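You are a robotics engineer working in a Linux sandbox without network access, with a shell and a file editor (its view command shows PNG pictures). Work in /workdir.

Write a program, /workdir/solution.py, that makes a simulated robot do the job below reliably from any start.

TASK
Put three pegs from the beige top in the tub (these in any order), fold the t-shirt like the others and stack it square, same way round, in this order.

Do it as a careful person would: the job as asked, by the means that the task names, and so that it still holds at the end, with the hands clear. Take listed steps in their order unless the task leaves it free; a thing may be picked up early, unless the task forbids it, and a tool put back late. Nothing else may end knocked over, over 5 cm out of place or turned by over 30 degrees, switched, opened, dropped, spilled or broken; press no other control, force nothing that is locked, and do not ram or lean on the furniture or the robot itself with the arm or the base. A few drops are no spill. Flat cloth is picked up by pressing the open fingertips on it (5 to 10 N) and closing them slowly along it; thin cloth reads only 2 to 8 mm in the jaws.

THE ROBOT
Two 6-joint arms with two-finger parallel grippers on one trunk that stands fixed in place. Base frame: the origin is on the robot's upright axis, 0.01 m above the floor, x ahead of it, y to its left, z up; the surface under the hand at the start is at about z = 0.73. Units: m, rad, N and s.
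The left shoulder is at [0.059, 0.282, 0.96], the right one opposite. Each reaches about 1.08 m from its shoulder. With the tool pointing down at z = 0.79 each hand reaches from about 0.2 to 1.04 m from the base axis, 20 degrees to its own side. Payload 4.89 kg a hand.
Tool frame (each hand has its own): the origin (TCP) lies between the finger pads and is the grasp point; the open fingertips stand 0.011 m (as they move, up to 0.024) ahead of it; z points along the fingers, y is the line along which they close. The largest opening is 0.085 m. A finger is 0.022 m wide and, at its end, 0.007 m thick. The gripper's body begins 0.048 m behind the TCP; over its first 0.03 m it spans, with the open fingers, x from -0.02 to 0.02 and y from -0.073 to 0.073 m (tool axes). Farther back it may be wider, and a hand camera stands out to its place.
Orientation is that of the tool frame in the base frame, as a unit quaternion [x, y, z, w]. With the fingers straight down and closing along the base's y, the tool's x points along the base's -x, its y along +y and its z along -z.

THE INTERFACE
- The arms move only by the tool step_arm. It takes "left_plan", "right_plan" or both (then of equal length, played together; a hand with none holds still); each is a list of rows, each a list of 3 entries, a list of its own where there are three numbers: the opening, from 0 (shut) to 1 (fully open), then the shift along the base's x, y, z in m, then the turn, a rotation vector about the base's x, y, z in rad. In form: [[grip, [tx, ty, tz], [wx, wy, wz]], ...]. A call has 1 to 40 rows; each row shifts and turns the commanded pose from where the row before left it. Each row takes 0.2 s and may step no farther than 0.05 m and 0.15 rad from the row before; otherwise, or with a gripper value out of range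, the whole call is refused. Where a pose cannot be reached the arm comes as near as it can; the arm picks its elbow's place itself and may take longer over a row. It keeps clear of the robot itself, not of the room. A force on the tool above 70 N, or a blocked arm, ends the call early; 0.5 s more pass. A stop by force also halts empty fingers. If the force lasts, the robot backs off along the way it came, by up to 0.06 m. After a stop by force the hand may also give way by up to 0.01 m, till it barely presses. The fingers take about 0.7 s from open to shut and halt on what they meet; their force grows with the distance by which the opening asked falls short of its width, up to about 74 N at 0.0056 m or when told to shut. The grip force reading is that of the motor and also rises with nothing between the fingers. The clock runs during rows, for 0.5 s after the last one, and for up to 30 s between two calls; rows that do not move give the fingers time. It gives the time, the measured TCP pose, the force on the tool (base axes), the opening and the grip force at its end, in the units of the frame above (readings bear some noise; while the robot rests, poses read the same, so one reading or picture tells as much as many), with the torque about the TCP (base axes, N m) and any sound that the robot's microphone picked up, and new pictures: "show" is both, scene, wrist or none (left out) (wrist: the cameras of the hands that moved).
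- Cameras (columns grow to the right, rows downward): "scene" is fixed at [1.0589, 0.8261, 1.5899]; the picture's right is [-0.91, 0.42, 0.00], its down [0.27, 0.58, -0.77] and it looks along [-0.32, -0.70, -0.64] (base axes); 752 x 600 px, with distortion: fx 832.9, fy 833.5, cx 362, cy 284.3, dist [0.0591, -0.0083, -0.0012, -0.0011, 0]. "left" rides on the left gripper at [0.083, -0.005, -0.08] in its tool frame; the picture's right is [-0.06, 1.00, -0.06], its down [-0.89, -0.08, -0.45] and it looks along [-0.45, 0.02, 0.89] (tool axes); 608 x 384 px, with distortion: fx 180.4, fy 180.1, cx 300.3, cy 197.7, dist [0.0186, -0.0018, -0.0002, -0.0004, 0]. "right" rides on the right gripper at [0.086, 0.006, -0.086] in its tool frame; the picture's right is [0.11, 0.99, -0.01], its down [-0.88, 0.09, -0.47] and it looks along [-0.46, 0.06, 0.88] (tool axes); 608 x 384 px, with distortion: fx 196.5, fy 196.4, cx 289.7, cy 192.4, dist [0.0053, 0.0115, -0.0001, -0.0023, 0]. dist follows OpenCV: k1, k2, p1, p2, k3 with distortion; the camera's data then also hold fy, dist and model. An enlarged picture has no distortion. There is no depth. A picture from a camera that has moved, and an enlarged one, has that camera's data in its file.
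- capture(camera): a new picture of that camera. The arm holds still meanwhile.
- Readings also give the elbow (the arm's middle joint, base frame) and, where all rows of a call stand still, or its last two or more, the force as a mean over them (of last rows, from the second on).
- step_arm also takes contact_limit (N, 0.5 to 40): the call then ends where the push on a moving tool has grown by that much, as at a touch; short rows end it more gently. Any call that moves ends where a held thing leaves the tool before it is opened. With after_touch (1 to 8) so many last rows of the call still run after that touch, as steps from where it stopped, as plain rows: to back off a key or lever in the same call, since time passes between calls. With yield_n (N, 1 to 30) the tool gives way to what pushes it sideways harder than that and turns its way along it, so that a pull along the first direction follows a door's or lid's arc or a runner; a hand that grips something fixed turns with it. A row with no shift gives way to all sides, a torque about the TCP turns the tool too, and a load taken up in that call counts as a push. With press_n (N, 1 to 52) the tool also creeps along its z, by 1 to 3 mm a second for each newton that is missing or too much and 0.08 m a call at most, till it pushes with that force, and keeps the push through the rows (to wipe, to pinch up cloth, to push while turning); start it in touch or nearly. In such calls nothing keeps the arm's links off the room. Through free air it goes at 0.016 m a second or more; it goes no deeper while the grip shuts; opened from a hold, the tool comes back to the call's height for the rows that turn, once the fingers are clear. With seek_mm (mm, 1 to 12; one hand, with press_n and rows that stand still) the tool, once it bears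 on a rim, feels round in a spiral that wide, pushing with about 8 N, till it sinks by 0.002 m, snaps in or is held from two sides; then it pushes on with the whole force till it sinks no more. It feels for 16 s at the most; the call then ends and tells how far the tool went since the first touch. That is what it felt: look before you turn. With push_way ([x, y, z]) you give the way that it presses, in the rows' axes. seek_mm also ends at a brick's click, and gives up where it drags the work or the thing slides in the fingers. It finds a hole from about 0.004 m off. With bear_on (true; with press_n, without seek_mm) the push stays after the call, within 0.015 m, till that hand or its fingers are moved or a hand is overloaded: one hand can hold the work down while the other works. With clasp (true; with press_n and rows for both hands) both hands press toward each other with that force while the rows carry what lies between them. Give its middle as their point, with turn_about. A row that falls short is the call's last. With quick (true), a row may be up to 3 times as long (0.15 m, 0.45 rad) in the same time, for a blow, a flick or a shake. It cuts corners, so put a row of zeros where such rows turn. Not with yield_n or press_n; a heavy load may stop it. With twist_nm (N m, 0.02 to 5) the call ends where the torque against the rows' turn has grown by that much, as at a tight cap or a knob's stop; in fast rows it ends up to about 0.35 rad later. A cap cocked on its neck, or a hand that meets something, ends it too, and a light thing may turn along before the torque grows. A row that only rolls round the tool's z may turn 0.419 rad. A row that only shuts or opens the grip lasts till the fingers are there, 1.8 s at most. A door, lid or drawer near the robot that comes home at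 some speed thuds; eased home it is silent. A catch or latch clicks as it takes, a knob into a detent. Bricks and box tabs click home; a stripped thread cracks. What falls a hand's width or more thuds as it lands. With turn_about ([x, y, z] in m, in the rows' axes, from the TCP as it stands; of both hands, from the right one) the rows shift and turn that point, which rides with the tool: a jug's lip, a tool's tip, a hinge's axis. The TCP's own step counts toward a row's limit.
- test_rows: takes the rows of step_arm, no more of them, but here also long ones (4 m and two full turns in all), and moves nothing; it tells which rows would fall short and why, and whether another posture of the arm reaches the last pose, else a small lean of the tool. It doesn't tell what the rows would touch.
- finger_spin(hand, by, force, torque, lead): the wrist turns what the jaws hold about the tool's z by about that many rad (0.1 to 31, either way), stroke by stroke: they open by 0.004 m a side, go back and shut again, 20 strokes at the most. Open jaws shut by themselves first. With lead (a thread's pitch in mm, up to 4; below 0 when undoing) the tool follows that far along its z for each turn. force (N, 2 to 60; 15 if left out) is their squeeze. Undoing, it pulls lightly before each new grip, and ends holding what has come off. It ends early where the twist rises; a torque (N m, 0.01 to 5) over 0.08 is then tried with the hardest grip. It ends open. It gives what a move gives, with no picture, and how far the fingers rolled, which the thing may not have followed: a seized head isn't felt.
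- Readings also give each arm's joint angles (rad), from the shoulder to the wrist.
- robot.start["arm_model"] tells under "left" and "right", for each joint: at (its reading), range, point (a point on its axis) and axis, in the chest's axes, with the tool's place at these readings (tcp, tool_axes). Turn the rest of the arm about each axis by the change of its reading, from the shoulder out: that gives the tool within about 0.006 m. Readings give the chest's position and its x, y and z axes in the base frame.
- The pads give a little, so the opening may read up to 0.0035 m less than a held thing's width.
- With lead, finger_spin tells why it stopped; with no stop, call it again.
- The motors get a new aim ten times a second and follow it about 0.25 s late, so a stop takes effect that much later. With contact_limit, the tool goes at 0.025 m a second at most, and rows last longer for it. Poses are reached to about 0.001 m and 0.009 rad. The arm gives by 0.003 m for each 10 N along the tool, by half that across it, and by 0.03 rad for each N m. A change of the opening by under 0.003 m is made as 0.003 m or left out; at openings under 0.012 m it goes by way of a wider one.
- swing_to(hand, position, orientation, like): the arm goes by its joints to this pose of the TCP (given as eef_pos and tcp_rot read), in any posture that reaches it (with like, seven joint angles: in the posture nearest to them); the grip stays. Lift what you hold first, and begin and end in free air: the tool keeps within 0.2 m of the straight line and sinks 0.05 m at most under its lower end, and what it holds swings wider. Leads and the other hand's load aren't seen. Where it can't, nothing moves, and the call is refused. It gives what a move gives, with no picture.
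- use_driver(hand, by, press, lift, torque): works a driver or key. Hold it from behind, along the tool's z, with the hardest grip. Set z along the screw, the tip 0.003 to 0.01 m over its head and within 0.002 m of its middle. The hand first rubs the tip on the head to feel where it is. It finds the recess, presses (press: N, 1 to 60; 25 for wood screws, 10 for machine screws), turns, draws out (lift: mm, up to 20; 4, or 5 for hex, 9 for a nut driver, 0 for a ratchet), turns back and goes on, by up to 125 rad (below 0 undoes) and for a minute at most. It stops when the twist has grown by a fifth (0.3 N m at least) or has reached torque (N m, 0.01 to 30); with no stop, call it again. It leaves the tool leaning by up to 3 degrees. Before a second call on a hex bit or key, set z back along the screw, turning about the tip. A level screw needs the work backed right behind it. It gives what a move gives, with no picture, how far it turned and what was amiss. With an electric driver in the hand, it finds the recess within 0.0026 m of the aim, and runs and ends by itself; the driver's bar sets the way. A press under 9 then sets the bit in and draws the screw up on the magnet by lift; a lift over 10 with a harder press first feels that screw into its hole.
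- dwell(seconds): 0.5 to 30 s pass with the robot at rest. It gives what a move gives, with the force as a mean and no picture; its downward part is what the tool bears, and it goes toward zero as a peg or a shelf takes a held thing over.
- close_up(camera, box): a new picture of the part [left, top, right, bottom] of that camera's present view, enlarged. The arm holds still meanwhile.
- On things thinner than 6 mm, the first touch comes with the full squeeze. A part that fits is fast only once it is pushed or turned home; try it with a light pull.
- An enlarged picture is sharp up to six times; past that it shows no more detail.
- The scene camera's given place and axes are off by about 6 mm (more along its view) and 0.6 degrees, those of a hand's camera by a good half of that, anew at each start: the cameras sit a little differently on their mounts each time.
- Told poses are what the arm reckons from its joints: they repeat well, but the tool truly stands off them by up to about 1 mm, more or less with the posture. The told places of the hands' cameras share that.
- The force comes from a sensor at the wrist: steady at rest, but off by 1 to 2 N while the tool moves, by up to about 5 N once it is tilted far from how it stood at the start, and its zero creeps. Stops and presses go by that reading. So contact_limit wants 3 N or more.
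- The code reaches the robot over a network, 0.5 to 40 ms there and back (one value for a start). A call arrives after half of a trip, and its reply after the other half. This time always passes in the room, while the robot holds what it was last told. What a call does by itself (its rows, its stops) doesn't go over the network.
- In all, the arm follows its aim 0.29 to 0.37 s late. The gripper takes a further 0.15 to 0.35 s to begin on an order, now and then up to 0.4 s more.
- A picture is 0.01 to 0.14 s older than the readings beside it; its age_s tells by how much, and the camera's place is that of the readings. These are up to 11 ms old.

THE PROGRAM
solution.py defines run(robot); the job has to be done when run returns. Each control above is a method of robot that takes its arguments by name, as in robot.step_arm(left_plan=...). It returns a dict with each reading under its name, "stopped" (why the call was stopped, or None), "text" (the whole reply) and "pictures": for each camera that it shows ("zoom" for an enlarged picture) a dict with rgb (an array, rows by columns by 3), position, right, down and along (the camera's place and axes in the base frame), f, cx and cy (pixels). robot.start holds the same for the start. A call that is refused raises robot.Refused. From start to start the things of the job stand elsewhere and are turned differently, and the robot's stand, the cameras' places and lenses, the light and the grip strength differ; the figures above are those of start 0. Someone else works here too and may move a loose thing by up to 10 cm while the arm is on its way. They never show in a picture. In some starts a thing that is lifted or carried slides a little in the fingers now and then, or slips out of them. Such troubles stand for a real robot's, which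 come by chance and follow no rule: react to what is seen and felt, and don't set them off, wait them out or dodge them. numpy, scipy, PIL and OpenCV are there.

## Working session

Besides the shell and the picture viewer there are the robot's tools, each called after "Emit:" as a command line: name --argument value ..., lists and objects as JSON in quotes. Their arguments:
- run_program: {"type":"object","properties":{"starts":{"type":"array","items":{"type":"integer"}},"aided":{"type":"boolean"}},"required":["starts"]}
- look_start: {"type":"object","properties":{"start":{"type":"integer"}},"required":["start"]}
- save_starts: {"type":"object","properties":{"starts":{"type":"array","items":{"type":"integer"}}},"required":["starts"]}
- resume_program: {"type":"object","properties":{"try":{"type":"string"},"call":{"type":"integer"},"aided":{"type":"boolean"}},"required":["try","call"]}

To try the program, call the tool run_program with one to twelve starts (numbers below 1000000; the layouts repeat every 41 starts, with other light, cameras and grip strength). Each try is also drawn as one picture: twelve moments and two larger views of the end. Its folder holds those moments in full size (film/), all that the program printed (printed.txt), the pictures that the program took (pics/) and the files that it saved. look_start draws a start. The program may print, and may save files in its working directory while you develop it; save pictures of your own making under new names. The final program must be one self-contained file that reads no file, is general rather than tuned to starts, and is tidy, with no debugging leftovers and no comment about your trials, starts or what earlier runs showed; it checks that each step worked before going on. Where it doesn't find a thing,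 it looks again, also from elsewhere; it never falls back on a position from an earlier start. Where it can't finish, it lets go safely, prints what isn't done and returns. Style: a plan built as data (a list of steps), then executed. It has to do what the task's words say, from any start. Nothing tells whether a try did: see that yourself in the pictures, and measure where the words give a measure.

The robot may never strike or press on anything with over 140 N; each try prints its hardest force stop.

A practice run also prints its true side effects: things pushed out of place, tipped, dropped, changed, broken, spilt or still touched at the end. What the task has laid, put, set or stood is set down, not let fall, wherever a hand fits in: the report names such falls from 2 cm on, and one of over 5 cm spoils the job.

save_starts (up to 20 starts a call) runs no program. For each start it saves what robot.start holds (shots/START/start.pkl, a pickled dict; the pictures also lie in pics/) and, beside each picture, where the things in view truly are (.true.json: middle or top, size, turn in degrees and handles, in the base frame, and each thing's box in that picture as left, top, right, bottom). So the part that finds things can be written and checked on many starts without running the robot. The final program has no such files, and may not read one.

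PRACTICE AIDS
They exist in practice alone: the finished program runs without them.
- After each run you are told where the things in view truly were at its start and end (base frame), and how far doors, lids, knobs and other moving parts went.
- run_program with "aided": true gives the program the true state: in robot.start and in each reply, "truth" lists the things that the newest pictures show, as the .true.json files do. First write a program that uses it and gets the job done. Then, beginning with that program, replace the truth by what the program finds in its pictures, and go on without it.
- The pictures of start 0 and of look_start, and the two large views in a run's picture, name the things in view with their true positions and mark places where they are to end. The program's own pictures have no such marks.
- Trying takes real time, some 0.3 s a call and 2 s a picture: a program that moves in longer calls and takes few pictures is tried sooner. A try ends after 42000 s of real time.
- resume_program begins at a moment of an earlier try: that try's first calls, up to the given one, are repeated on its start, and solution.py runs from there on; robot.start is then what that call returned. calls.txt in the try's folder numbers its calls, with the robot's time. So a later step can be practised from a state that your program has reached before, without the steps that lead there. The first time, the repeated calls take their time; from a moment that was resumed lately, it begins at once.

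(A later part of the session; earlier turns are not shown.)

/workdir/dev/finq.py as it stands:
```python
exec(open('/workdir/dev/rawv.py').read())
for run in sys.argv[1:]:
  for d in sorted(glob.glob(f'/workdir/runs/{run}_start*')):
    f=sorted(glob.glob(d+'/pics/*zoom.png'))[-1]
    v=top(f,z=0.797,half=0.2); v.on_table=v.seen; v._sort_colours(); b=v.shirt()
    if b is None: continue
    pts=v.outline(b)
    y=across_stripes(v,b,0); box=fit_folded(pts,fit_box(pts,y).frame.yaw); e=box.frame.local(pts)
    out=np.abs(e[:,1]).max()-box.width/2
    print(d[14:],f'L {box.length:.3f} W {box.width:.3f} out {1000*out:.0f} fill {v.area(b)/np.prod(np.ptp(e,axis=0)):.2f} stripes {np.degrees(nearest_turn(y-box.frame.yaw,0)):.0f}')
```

View /workdir/pics/m0.png

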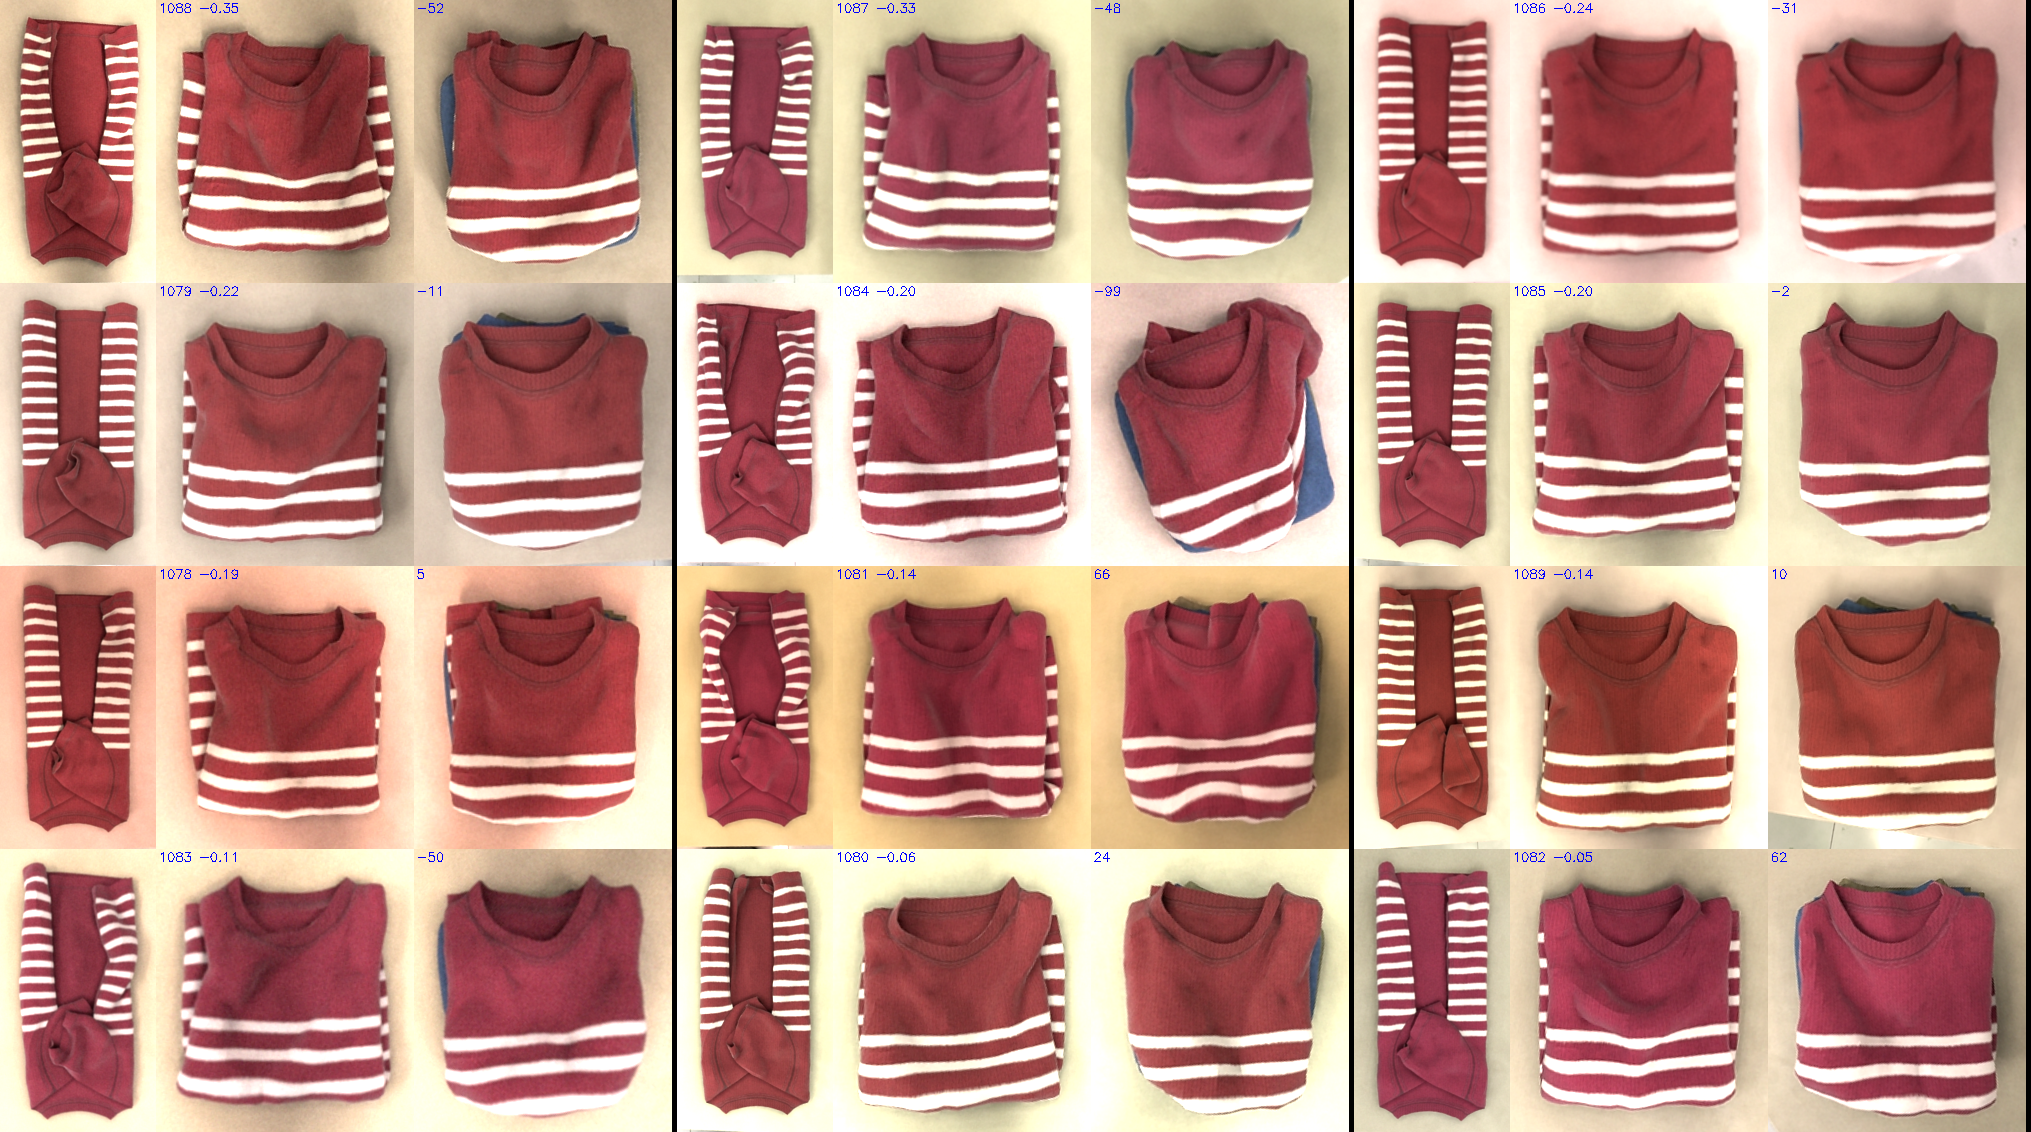

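Emit:
run_program --starts '[1090,1091,1092,1093,1094,1095,1096,1097,1098,1099,1100,1101]'

```text
start 1090: the program ran to its end; ended at 295 s after 161 calls; force stops 0; side effects: none; picture: runs/143_start1090/film.png
truly, at the start (base frame, m): peg middle [0.757, 0.19, 0.744], turned -67.0 degrees; shirt tub top [0.844, 0.218, 0.742], turned -89.0 degrees; peg middle [0.735, 0.288, 0.744], turned -66.0 degrees; peg middle [0.767, 0.096, 0.744], turned -64.0 degrees; striped t-shirt middle [0.861, -0.074, 0.741], its own corners (two of the hem, then the upper outer ends) [[0.66, 0.03, 0.74], [0.702, -0.235, 0.743], [0.98, -0.267, 0.742], [0.915, 0.146, 0.742]], the middle of its top edge [1.02, -0.049, 0.74], 100% lying open; tub middle [0.844, 0.218, 0.754], turned -89.0 degrees
truly, at the end (base frame, m): peg middle [0.869, 0.217, 0.748], turned -90.0 degrees; shirt tub top [0.845, 0.218, 0.742], turned -89.0 degrees; peg middle [0.85, 0.217, 0.748], turned -90.0 degrees; peg middle [0.824, 0.217, 0.748], turned -90.0 degrees; striped t-shirt middle [0.826, -0.43, 0.792], its own corners (two of the hem, then the upper outer ends) [[0.816, -0.319, 0.8], [0.88, -0.365, 0.795], [0.815, -0.392, 0.788], [0.873, -0.44, 0.796]], the middle of its top edge [0.856, -0.352, 0.807], 27% lying open
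The shirt is stacked, its edges within 7 mm of the pile's.

start 1091: the program ran to its end; ended at 357 s after 187 calls; force stops 0; side effects: none; picture: runs/143_start1091/film.png
truly, at the start (base frame, m): peg middle [0.771, -0.028, 0.742], turned -111.0 degrees; shirt tub top [0.858, -0.068, 0.741], turned -103.0 degrees; peg middle [0.735, -0.129, 0.742], turned -120.0 degrees; peg middle [0.779, -0.164, 0.742], turned -97.0 degrees; striped t-shirt middle [0.786, -0.345, 0.74], its own corners (two of the hem, then the upper outer ends) [[0.749, -0.295, 0.752], [0.58, -0.441, 0.743], [0.835, -0.562, 0.74], [0.901, -0.15, 0.739]], the middle of its top edge [0.94, -0.368, 0.739], 97% lying open; folded blue t-shirt middle [0.72, -0.658, 0.766]; folded green t-shirt middle [0.726, -0.663, 0.746]; tub middle [0.858, -0.068, 0.753], turned -103.0 degrees
truly, at the end (base frame, m): peg middle [0.882, -0.072, 0.746], turned -102.0 degrees; shirt tub top [0.858, -0.068, 0.741], turned -103.0 degrees; peg middle [0.862, -0.068, 0.746], turned -102.0 degrees; peg middle [0.838, -0.063, 0.746], turned -102.0 degrees; striped t-shirt middle [0.708, -0.658, 0.793], its own corners (two of the hem, then the upper outer ends) [[0.795, -0.608, 0.79], [0.791, -0.681, 0.789], [0.726, -0.649, 0.79], [0.714, -0.699, 0.795]], the middle of its top edge [0.791, -0.652, 0.798], 27% lying open
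The shirt is stacked, its edges within 6 mm of the pile's.

start 1092: the program ran to its end; ended at 385 s after 192 calls; force stops 0; side effects: none; picture: runs/143_start1092/film.png
truly, at the start (base frame, m): peg middle [0.74, -0.139, 0.752], turned -126.0 degrees; shirt tub top [0.869, -0.07, 0.751], turned -103.0 degrees; peg middle [0.786, -0.033, 0.752], turned -80.0 degrees; peg middle [0.7, 0.014, 0.752], turned -100.0 degrees; striped t-shirt middle [0.783, -0.347, 0.75], its own corners (two of the hem, then the upper outer ends) [[0.627, -0.193, 0.749], [0.591, -0.46, 0.75], [0.755, -0.447, 0.768], [0.907, -0.161, 0.75]], the middle of its top edge [0.941, -0.38, 0.751], 95% lying open; folded blue t-shirt middle [0.653, -0.666, 0.776]; folded green t-shirt middle [0.651, -0.674, 0.756]
truly, at the end (base frame, m): peg middle [0.894, -0.071, 0.756], turned -104.0 degrees; shirt tub top [0.869, -0.07, 0.751], turned -103.0 degrees; peg middle [0.872, -0.07, 0.756], turned -103.0 degrees; peg middle [0.85, -0.062, 0.756], turned -104.0 degrees; striped t-shirt middle [0.652, -0.659, 0.803], its own corners (two of the hem, then the upper outer ends) [[0.728, -0.731, 0.799], [0.651, -0.738, 0.795], [0.684, -0.654, 0.804], [0.618, -0.676, 0.807]], the middle of its top edge [0.694, -0.732, 0.796], 25% lying open; folded blue t-shirt middle [0.653, -0.665, 0.775]
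The shirt is stacked, its edges within 6 mm of the pile's.

start 1093: the program ran to its end; ended at 386 s after 197 calls; force stops 0; side effects: none; picture: runs/143_start1093/film.png
truly, at the start (base frame, m): peg middle [0.758, 0.255, 0.743], turned -106.0 degrees; shirt tub top [0.869, 0.221, 0.743], turned -80.0 degrees; peg middle [0.773, 0.15, 0.743], turned -85.0 degrees; peg middle [0.682, 0.186, 0.743], turned -62.0 degrees; striped t-shirt middle [0.866, -0.079, 0.741], its own corners (two of the hem, then the upper outer ends) [[0.665, 0.026, 0.741], [0.707, -0.24, 0.743], [0.985, -0.272, 0.742], [0.92, 0.141, 0.742]], the middle of its top edge [1.025, -0.054, 0.74], 100% lying open; tub middle [0.869, 0.221, 0.755], turned -80.0 degrees
truly, at the end (base frame, m): peg middle [0.894, 0.223, 0.747], turned -80.0 degrees; shirt tub top [0.868, 0.221, 0.743], turned -80.0 degrees; peg middle [0.874, 0.218, 0.747], turned -79.0 degrees; peg middle [0.849, 0.215, 0.747], turned -79.0 degrees; striped t-shirt middle [0.922, -0.394, 0.794], its own corners (two of the hem, then the upper outer ends) [[0.973, -0.429, 0.791], [0.961, -0.438, 0.786], [0.909, -0.433, 0.785], [0.903, -0.428, 0.802]], the middle of its top edge [0.997, -0.44, 0.779], 25% lying open
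The shirt is stacked, its edges within 3 mm of the pile's.

start 1094: the program ran to its end; ended at 348 s after 182 calls; force stops 0; side effects: none; picture: runs/143_start1094/film.png
truly, at the start (base frame, m): peg middle [0.781, 0.063, 0.745], turned -139.0 degrees; shirt tub top [0.868, 0.169, 0.745], turned -89.0 degrees; peg middle [0.778, 0.201, 0.745], turned -73.0 degrees; peg middle [0.7, 0.201, 0.745], turned -125.0 degrees; striped t-shirt middle [0.855, -0.108, 0.745], its own corners (two of the hem, then the upper outer ends) [[0.664, -0.008, 0.743], [0.696, -0.275, 0.747], [0.87, -0.129, 0.763], [0.924, 0.096, 0.744]], the middle of its top edge [1.019, -0.104, 0.742], 91% lying open; tub middle [0.868, 0.169, 0.757], turned -89.0 degrees
truly, at the end (base frame, m): peg middle [0.893, 0.158, 0.75], turned -90.0 degrees; shirt tub top [0.869, 0.166, 0.745], turned -90.0 degrees; peg middle [0.874, 0.157, 0.75], turned -92.0 degrees; peg middle [0.849, 0.157, 0.75], turned -90.0 degrees; striped t-shirt middle [0.85, -0.423, 0.797], its own corners (two of the hem, then the upper outer ends) [[0.94, -0.334, 0.774], [0.944, -0.446, 0.797], [0.871, -0.411, 0.794], [0.842, -0.465, 0.797]], the middle of its top edge [0.929, -0.407, 0.807], 26% lying open
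The shirt is stacked, its edges within 16 mm of the pile's.

start 1095: the program ran to its end; ended at 401 s after 203 calls; force stops 0; side effects: none; picture: runs/143_start1095/film.png
truly, at the start (base frame, m): peg middle [0.669, 0.288, 0.751], turned -49.0 degrees; shirt tub top [0.835, 0.269, 0.749], turned -77.0 degrees; peg middle [0.701, 0.318, 0.751], turned -67.0 degrees; peg middle [0.744, 0.233, 0.751], turned -101.0 degrees; striped t-shirt middle [0.854, -0.032, 0.748], its own corners (two of the hem, then the upper outer ends) [[0.766, 0.03, 0.762], [0.697, -0.194, 0.75], [0.978, -0.22, 0.748], [0.894, 0.189, 0.747]], the middle of its top edge [1.009, 0.0, 0.747], 100% lying open; tub middle [0.835, 0.269, 0.762], turned -77.0 degrees
truly, at the end (base frame, m): peg middle [0.861, 0.273, 0.755], turned -78.0 degrees; shirt tub top [0.835, 0.269, 0.749], turned -77.0 degrees; peg middle [0.84, 0.267, 0.755], turned -78.0 degrees; peg middle [0.816, 0.26, 0.755], turned -77.0 degrees; striped t-shirt middle [0.793, -0.381, 0.8], its own corners (two of the hem, then the upper outer ends) [[0.825, -0.306, 0.795], [0.846, -0.342, 0.796], [0.8, -0.361, 0.792], [0.834, -0.404, 0.799]], the middle of its top edge [0.844, -0.314, 0.791], 25% lying open; folded blue t-shirt middle [0.798, -0.372, 0.774]
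The shirt is stacked, its edges within 6 mm of the pile's.

start 1096: the program ran to its end; ended at 378 s after 192 calls; force stops 0; side effects: none; picture: runs/143_start1096/film.png
truly, at the start (base frame, m): peg middle [0.761, -0.061, 0.741], turned -97.0 degrees; shirt tub top [0.871, 0.052, 0.74], turned -99.0 degrees; peg middle [0.714, 0.001, 0.741], turned -101.0 degrees; peg middle [0.775, 0.129, 0.741], turned -40.0 degrees; striped t-shirt middle [0.834, -0.242, 0.74], its own corners (two of the hem, then the upper outer ends) [[0.701, -0.213, 0.759], [0.65, -0.372, 0.741], [0.92, -0.449, 0.739], [0.92, -0.031, 0.74]], the middle of its top edge [0.994, -0.24, 0.738], 100% lying open
truly, at the end (base frame, m): peg middle [0.894, 0.047, 0.745], turned -99.0 degrees; shirt tub top [0.871, 0.052, 0.74], turned -99.0 degrees; peg middle [0.873, 0.048, 0.745], turned -99.0 degrees; peg middle [0.851, 0.054, 0.745], turned -99.0 degrees; striped t-shirt middle [0.775, -0.592, 0.793], its own corners (two of the hem, then the upper outer ends) [[0.808, -0.522, 0.789], [0.853, -0.555, 0.788], [0.762, -0.541, 0.791], [0.813, -0.614, 0.795]], the middle of its top edge [0.834, -0.531, 0.787], 25% lying open
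The shirt is stacked, its edges within 3 mm of the pile's.

start 1097: the program ran to its end; ended at 337 s after 173 calls; force stops 0; side effects: none; picture: runs/143_start1097/film.png
truly, at the start (base frame, m): peg middle [0.756, -0.069, 0.752], turned -97.0 degrees; shirt tub top [0.893, 0.03, 0.75], turned -84.0 degrees; peg middle [0.794, 0.071, 0.752], turned -95.0 degrees; peg middle [0.719, 0.004, 0.752], turned -96.0 degrees; striped t-shirt middle [0.829, -0.264, 0.749], its own corners (two of the hem, then the upper outer ends) [[0.656, -0.118, 0.748], [0.639, -0.386, 0.751], [0.904, -0.478, 0.749], [0.93, -0.061, 0.75]], the middle of its top edge [0.99, -0.274, 0.748], 100% lying open; folded blue t-shirt middle [0.749, -0.593, 0.775]; folded green t-shirt middle [0.757, -0.595, 0.756]
truly, at the end (base frame, m): peg middle [0.918, 0.037, 0.756], turned -84.0 degrees; shirt tub top [0.894, 0.03, 0.75], turned -84.0 degrees; peg middle [0.896, 0.032, 0.756], turned -84.0 degrees; peg middle [0.872, 0.027, 0.756], turned -84.0 degrees; striped t-shirt middle [0.74, -0.601, 0.8], its own corners (two of the hem, then the upper outer ends) [[0.805, -0.538, 0.797], [0.817, -0.593, 0.796], [0.74, -0.606, 0.79], [0.77, -0.62, 0.8]], the middle of its top edge [0.819, -0.563, 0.802], 27% lying open; folded blue t-shirt middle [0.748, -0.593, 0.775]
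The shirt is stacked, its edges within 9 mm of the pile's.

start 1098: the program ran to its end; ended at 417 s after 210 calls; force stops 0; side effects: none; picture: runs/143_start1098/film.png
truly, at the start (base frame, m): peg middle [0.774, 0.022, 0.747], turned -84.0 degrees; shirt tub top [0.872, 0.072, 0.746], turned -97.0 degrees; peg middle [0.762, 0.131, 0.747], turned -63.0 degrees; peg middle [0.727, 0.018, 0.747], turned -89.0 degrees; striped t-shirt middle [0.855, -0.224, 0.746], its own corners (two of the hem, then the upper outer ends) [[0.662, -0.121, 0.749], [0.754, -0.303, 0.766], [0.943, -0.428, 0.743], [0.925, -0.011, 0.745]], the middle of its top edge [1.008, -0.217, 0.743], 93% lying open; tub middle [0.872, 0.072, 0.758], turned -97.0 degrees; folded blue t-shirt middle [0.806, -0.535, 0.771]; folded green t-shirt middle [0.802, -0.542, 0.751]
truly, at the end (base frame, m): peg middle [0.895, 0.067, 0.751], turned -97.0 degrees; shirt tub top [0.876, 0.072, 0.746], turned -97.0 degrees; peg middle [0.878, 0.069, 0.751], turned -97.0 degrees; peg middle [0.853, 0.072, 0.751], turned -97.0 degrees; striped t-shirt middle [0.807, -0.524, 0.796], its own corners (two of the hem, then the upper outer ends) [[0.838, -0.599, 0.795], [0.785, -0.612, 0.794], [0.854, -0.54, 0.791], [0.774, -0.553, 0.802]], the middle of its top edge [0.832, -0.606, 0.8], 26% lying open
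The shirt is stacked, its edges within 11 mm of the pile's.

start 1099: the program ran to its end; ended at 355 s after 174 calls; force stops 0; side effects: none; picture: runs/143_start1099/film.png
truly, at the start (base frame, m): peg middle [0.693, 0.196, 0.737], turned -97.0 degrees; shirt tub top [0.877, 0.205, 0.736], turned -85.0 degrees; peg middle [0.738, 0.075, 0.737], turned -79.0 degrees; peg middle [0.761, 0.257, 0.737], turned -93.0 degrees; striped t-shirt middle [0.864, -0.093, 0.735], its own corners (two of the hem, then the upper outer ends) [[0.665, 0.015, 0.735], [0.702, -0.251, 0.737], [0.98, -0.289, 0.736], [0.923, 0.126, 0.736]], the middle of its top edge [1.024, -0.071, 0.734], 100% lying open; folded blue t-shirt middle [0.895, -0.448, 0.762]; tub middle [0.877, 0.205, 0.747], turned -85.0 degrees; folded green t-shirt middle [0.897, -0.456, 0.742]
truly, at the end (base frame, m): peg middle [0.901, 0.208, 0.741], turned -85.0 degrees; shirt tub top [0.877, 0.205, 0.736], turned -85.0 degrees; peg middle [0.882, 0.207, 0.741], turned -86.0 degrees; peg middle [0.857, 0.204, 0.741], turned -86.0 degrees; striped t-shirt middle [0.886, -0.443, 0.789], its own corners (two of the hem, then the upper outer ends) [[0.981, -0.461, 0.79], [0.939, -0.499, 0.788], [0.925, -0.427, 0.792], [0.867, -0.485, 0.788]], the middle of its top edge [0.959, -0.478, 0.798], 26% lying open
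The shirt is stacked, its edges within 6 mm of the pile's.

start 1100: the program ran to its end; ended at 345 s after 181 calls; force stops 0; side effects: none; picture: runs/143_start1100/film.png
truly, at the start (base frame, m): peg middle [0.728, 0.03, 0.754], turned -116.0 degrees; shirt tub top [0.864, 0.077, 0.753], turned -106.0 degrees; peg middle [0.808, -0.036, 0.754], turned -117.0 degrees; peg middle [0.794, 0.138, 0.754], turned -119.0 degrees; striped t-shirt middle [0.834, -0.215, 0.752], its own corners (two of the hem, then the upper outer ends) [[0.653, -0.08, 0.752], [0.652, -0.349, 0.754], [0.921, -0.425, 0.753], [0.923, -0.006, 0.753]], the middle of its top edge [0.995, -0.216, 0.751], 100% lying open; tub middle [0.864, 0.077, 0.765], turned -106.0 degrees
truly, at the end (base frame, m): peg middle [0.89, 0.069, 0.758], turned -106.0 degrees; shirt tub top [0.864, 0.077, 0.753], turned -106.0 degrees; peg middle [0.869, 0.076, 0.758], turned -106.0 degrees; peg middle [0.845, 0.083, 0.758], turned -106.0 degrees; striped t-shirt middle [0.834, -0.547, 0.805], its own corners (two of the hem, then the upper outer ends) [[0.862, -0.619, 0.803], [0.794, -0.643, 0.799], [0.863, -0.567, 0.804], [0.785, -0.558, 0.806]], the middle of its top edge [0.838, -0.629, 0.812], 25% lying open
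The shirt is stacked, its edges within 13 mm of the pile's.

start 1101: the program ran to its end; ended at 365 s after 186 calls; force stops 0; side effects: none; picture: runs/143_start1101/film.png
truly, at the start (base frame, m): peg middle [0.766, -0.055, 0.741], turned -91.0 degrees; shirt tub top [0.873, -0.017, 0.74], turned -110.0 degrees; peg middle [0.702, -0.091, 0.741], turned -124.0 degrees; peg middle [0.78, 0.047, 0.741], turned -84.0 degrees; striped t-shirt middle [0.804, -0.309, 0.739], its own corners (two of the hem, then the upper outer ends) [[0.634, -0.159, 0.738], [0.712, -0.339, 0.742], [0.866, -0.527, 0.738], [0.91, -0.111, 0.74]], the middle of its top edge [0.961, -0.327, 0.738], 100% lying open; folded blue t-shirt middle [0.738, -0.656, 0.765]; tub middle [0.873, -0.017, 0.751], turned -110.0 degrees; folded green t-shirt middle [0.739, -0.664, 0.746]
truly, at the end (base frame, m): peg middle [0.901, -0.022, 0.745], turned -111.0 degrees; shirt tub top [0.873, -0.017, 0.74], turned -110.0 degrees; peg middle [0.883, -0.012, 0.745], turned -110.0 degrees; peg middle [0.859, -0.003, 0.745], turned -110.0 degrees; striped t-shirt middle [0.723, -0.644, 0.79], its own corners (two of the hem, then the upper outer ends) [[0.807, -0.681, 0.791], [0.779, -0.701, 0.789], [0.701, -0.684, 0.784], [0.695, -0.683, 0.795]], the middle of its top edge [0.788, -0.69, 0.802], 26% lying open
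The shirt is stacked, its edges within 13 mm of the pile's.
```

```bash
cd /workdir; md5sum solution.py; rm -f pics/m0.png; python3 dev/trio.py 3 143; python3 dev/finq.py 143
```

```text
05ac9a4bfce64ef1e3e0cf11f3e93d87  solution.py
143_start1090 L 0.175 W 0.150 out 2 fill 0.88 stripes 3
143_start1091 L 0.175 W 0.153 out 2 fill 0.91 stripes 4
143_start1092 L 0.169 W 0.153 out 2 fill 0.89 stripes 3
143_start1093 L 0.161 W 0.141 out 3 fill 0.89 stripes 1
143_start1094 L 0.175 W 0.152 out 2 fill 0.87 stripes 5
143_start1095 L 0.172 W 0.145 out 2 fill 0.85 stripes 5
143_start1096 L 0.166 W 0.144 out 2 fill 0.87 stripes 4
143_start1097 L 0.177 W 0.162 out 3 fill 0.89 stripes -1
143_start1098 L 0.181 W 0.145 out 4 fill 0.83 stripes 4
143_start1099 L 0.167 W 0.146 out 3 fill 0.88 stripes 4
143_start1100 L 0.190 W 0.147 out 5 fill 0.81 stripes 7
143_start1101 L 0.175 W 0.142 out 3 fill 0.90 stripes -0
```

View /workdir/pics/m0.png

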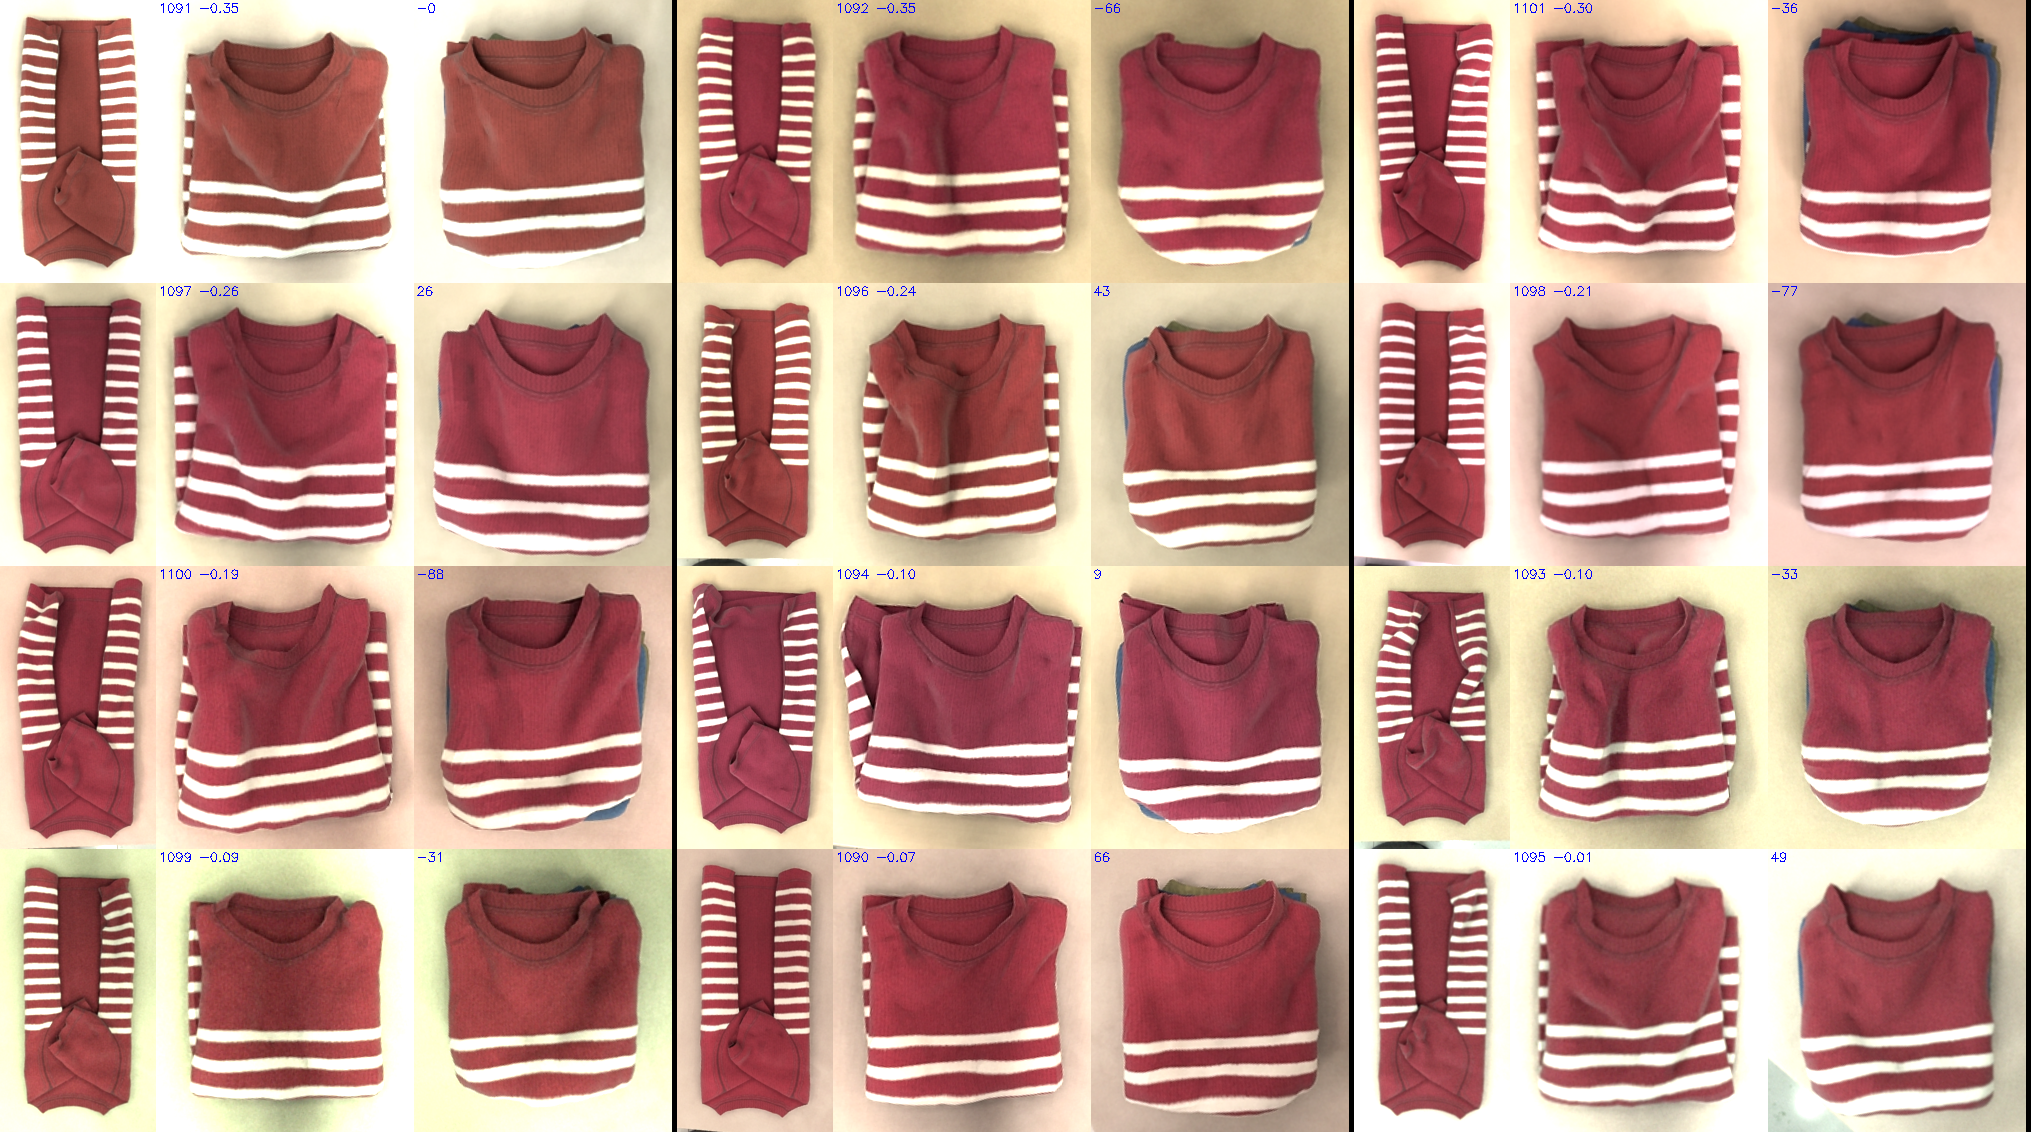

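```bash
cd /workdir && md5sum solution.py runs/142_start1078/solution.py runs/143_start1101/solution.py; grep -nE "^(import|from) " solution.py; echo "leftovers:"; grep -nEi "note\(|[^_.]open\(|pickle|imwrite|truth|debug|todo|trial|start [0-9]|run [0-9]" solution.py; echo "prints:"; grep -n "print(" solution.py; python3 - <<'E'
import ast,re
s=open('solution.py').read(); t=ast.parse(s)
names=[n.name for n in ast.walk(t) if isinstance(n,(ast.FunctionDef,ast.ClassDef))]+[x.id for n in t.body if isinstance(n,ast.Assign) for g in n.targets for x in ast.walk(g) if isinstance(x,ast.Name)]
print('unused:',[n for n in names if len(re.findall(r'\b'+n+r'\b',s))<2 and n!='run'])
E
cat runs/14[23]_*/printed.txt | sed 's/[0-9]\+ mm/N mm/' | sort | uniq -c; cat runs/14[23]_*/printed.txt | grep -o "[0-9]* mm" | sort -n | sed -n '1p;$p'
```

```text
05ac9a4bfce64ef1e3e0cf11f3e93d87  solution.py
05ac9a4bfce64ef1e3e0cf11f3e93d87  runs/142_start1078/solution.py
05ac9a4bfce64ef1e3e0cf11f3e93d87  runs/143_start1101/solution.py
11:from collections import namedtuple
12:from itertools import combinations, product
14:import cv2
15:import numpy as np
16:from scipy import ndimage, optimize
17:from scipy.spatial.transform import Rotation
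leftovers:
prints:
1380:        print(f"The shirt is stacked, its edges within {1000 * np.abs(beyond).max():.0f} mm of the pile's.")
1417:            print(f"Stopped: {trouble}. Not done: {'; '.join(name for name, _ in PLAN[index:])}.")
1422:        print(f"The hands could not be taken clear: {trouble}.")
unused: []
      1 Stopped: the shirt does not lie square on the pile. Not done: make sure that it lies square.
     23 The shirt is stacked, its edges within N mm of the pile's.
3 mm
16 mm
```

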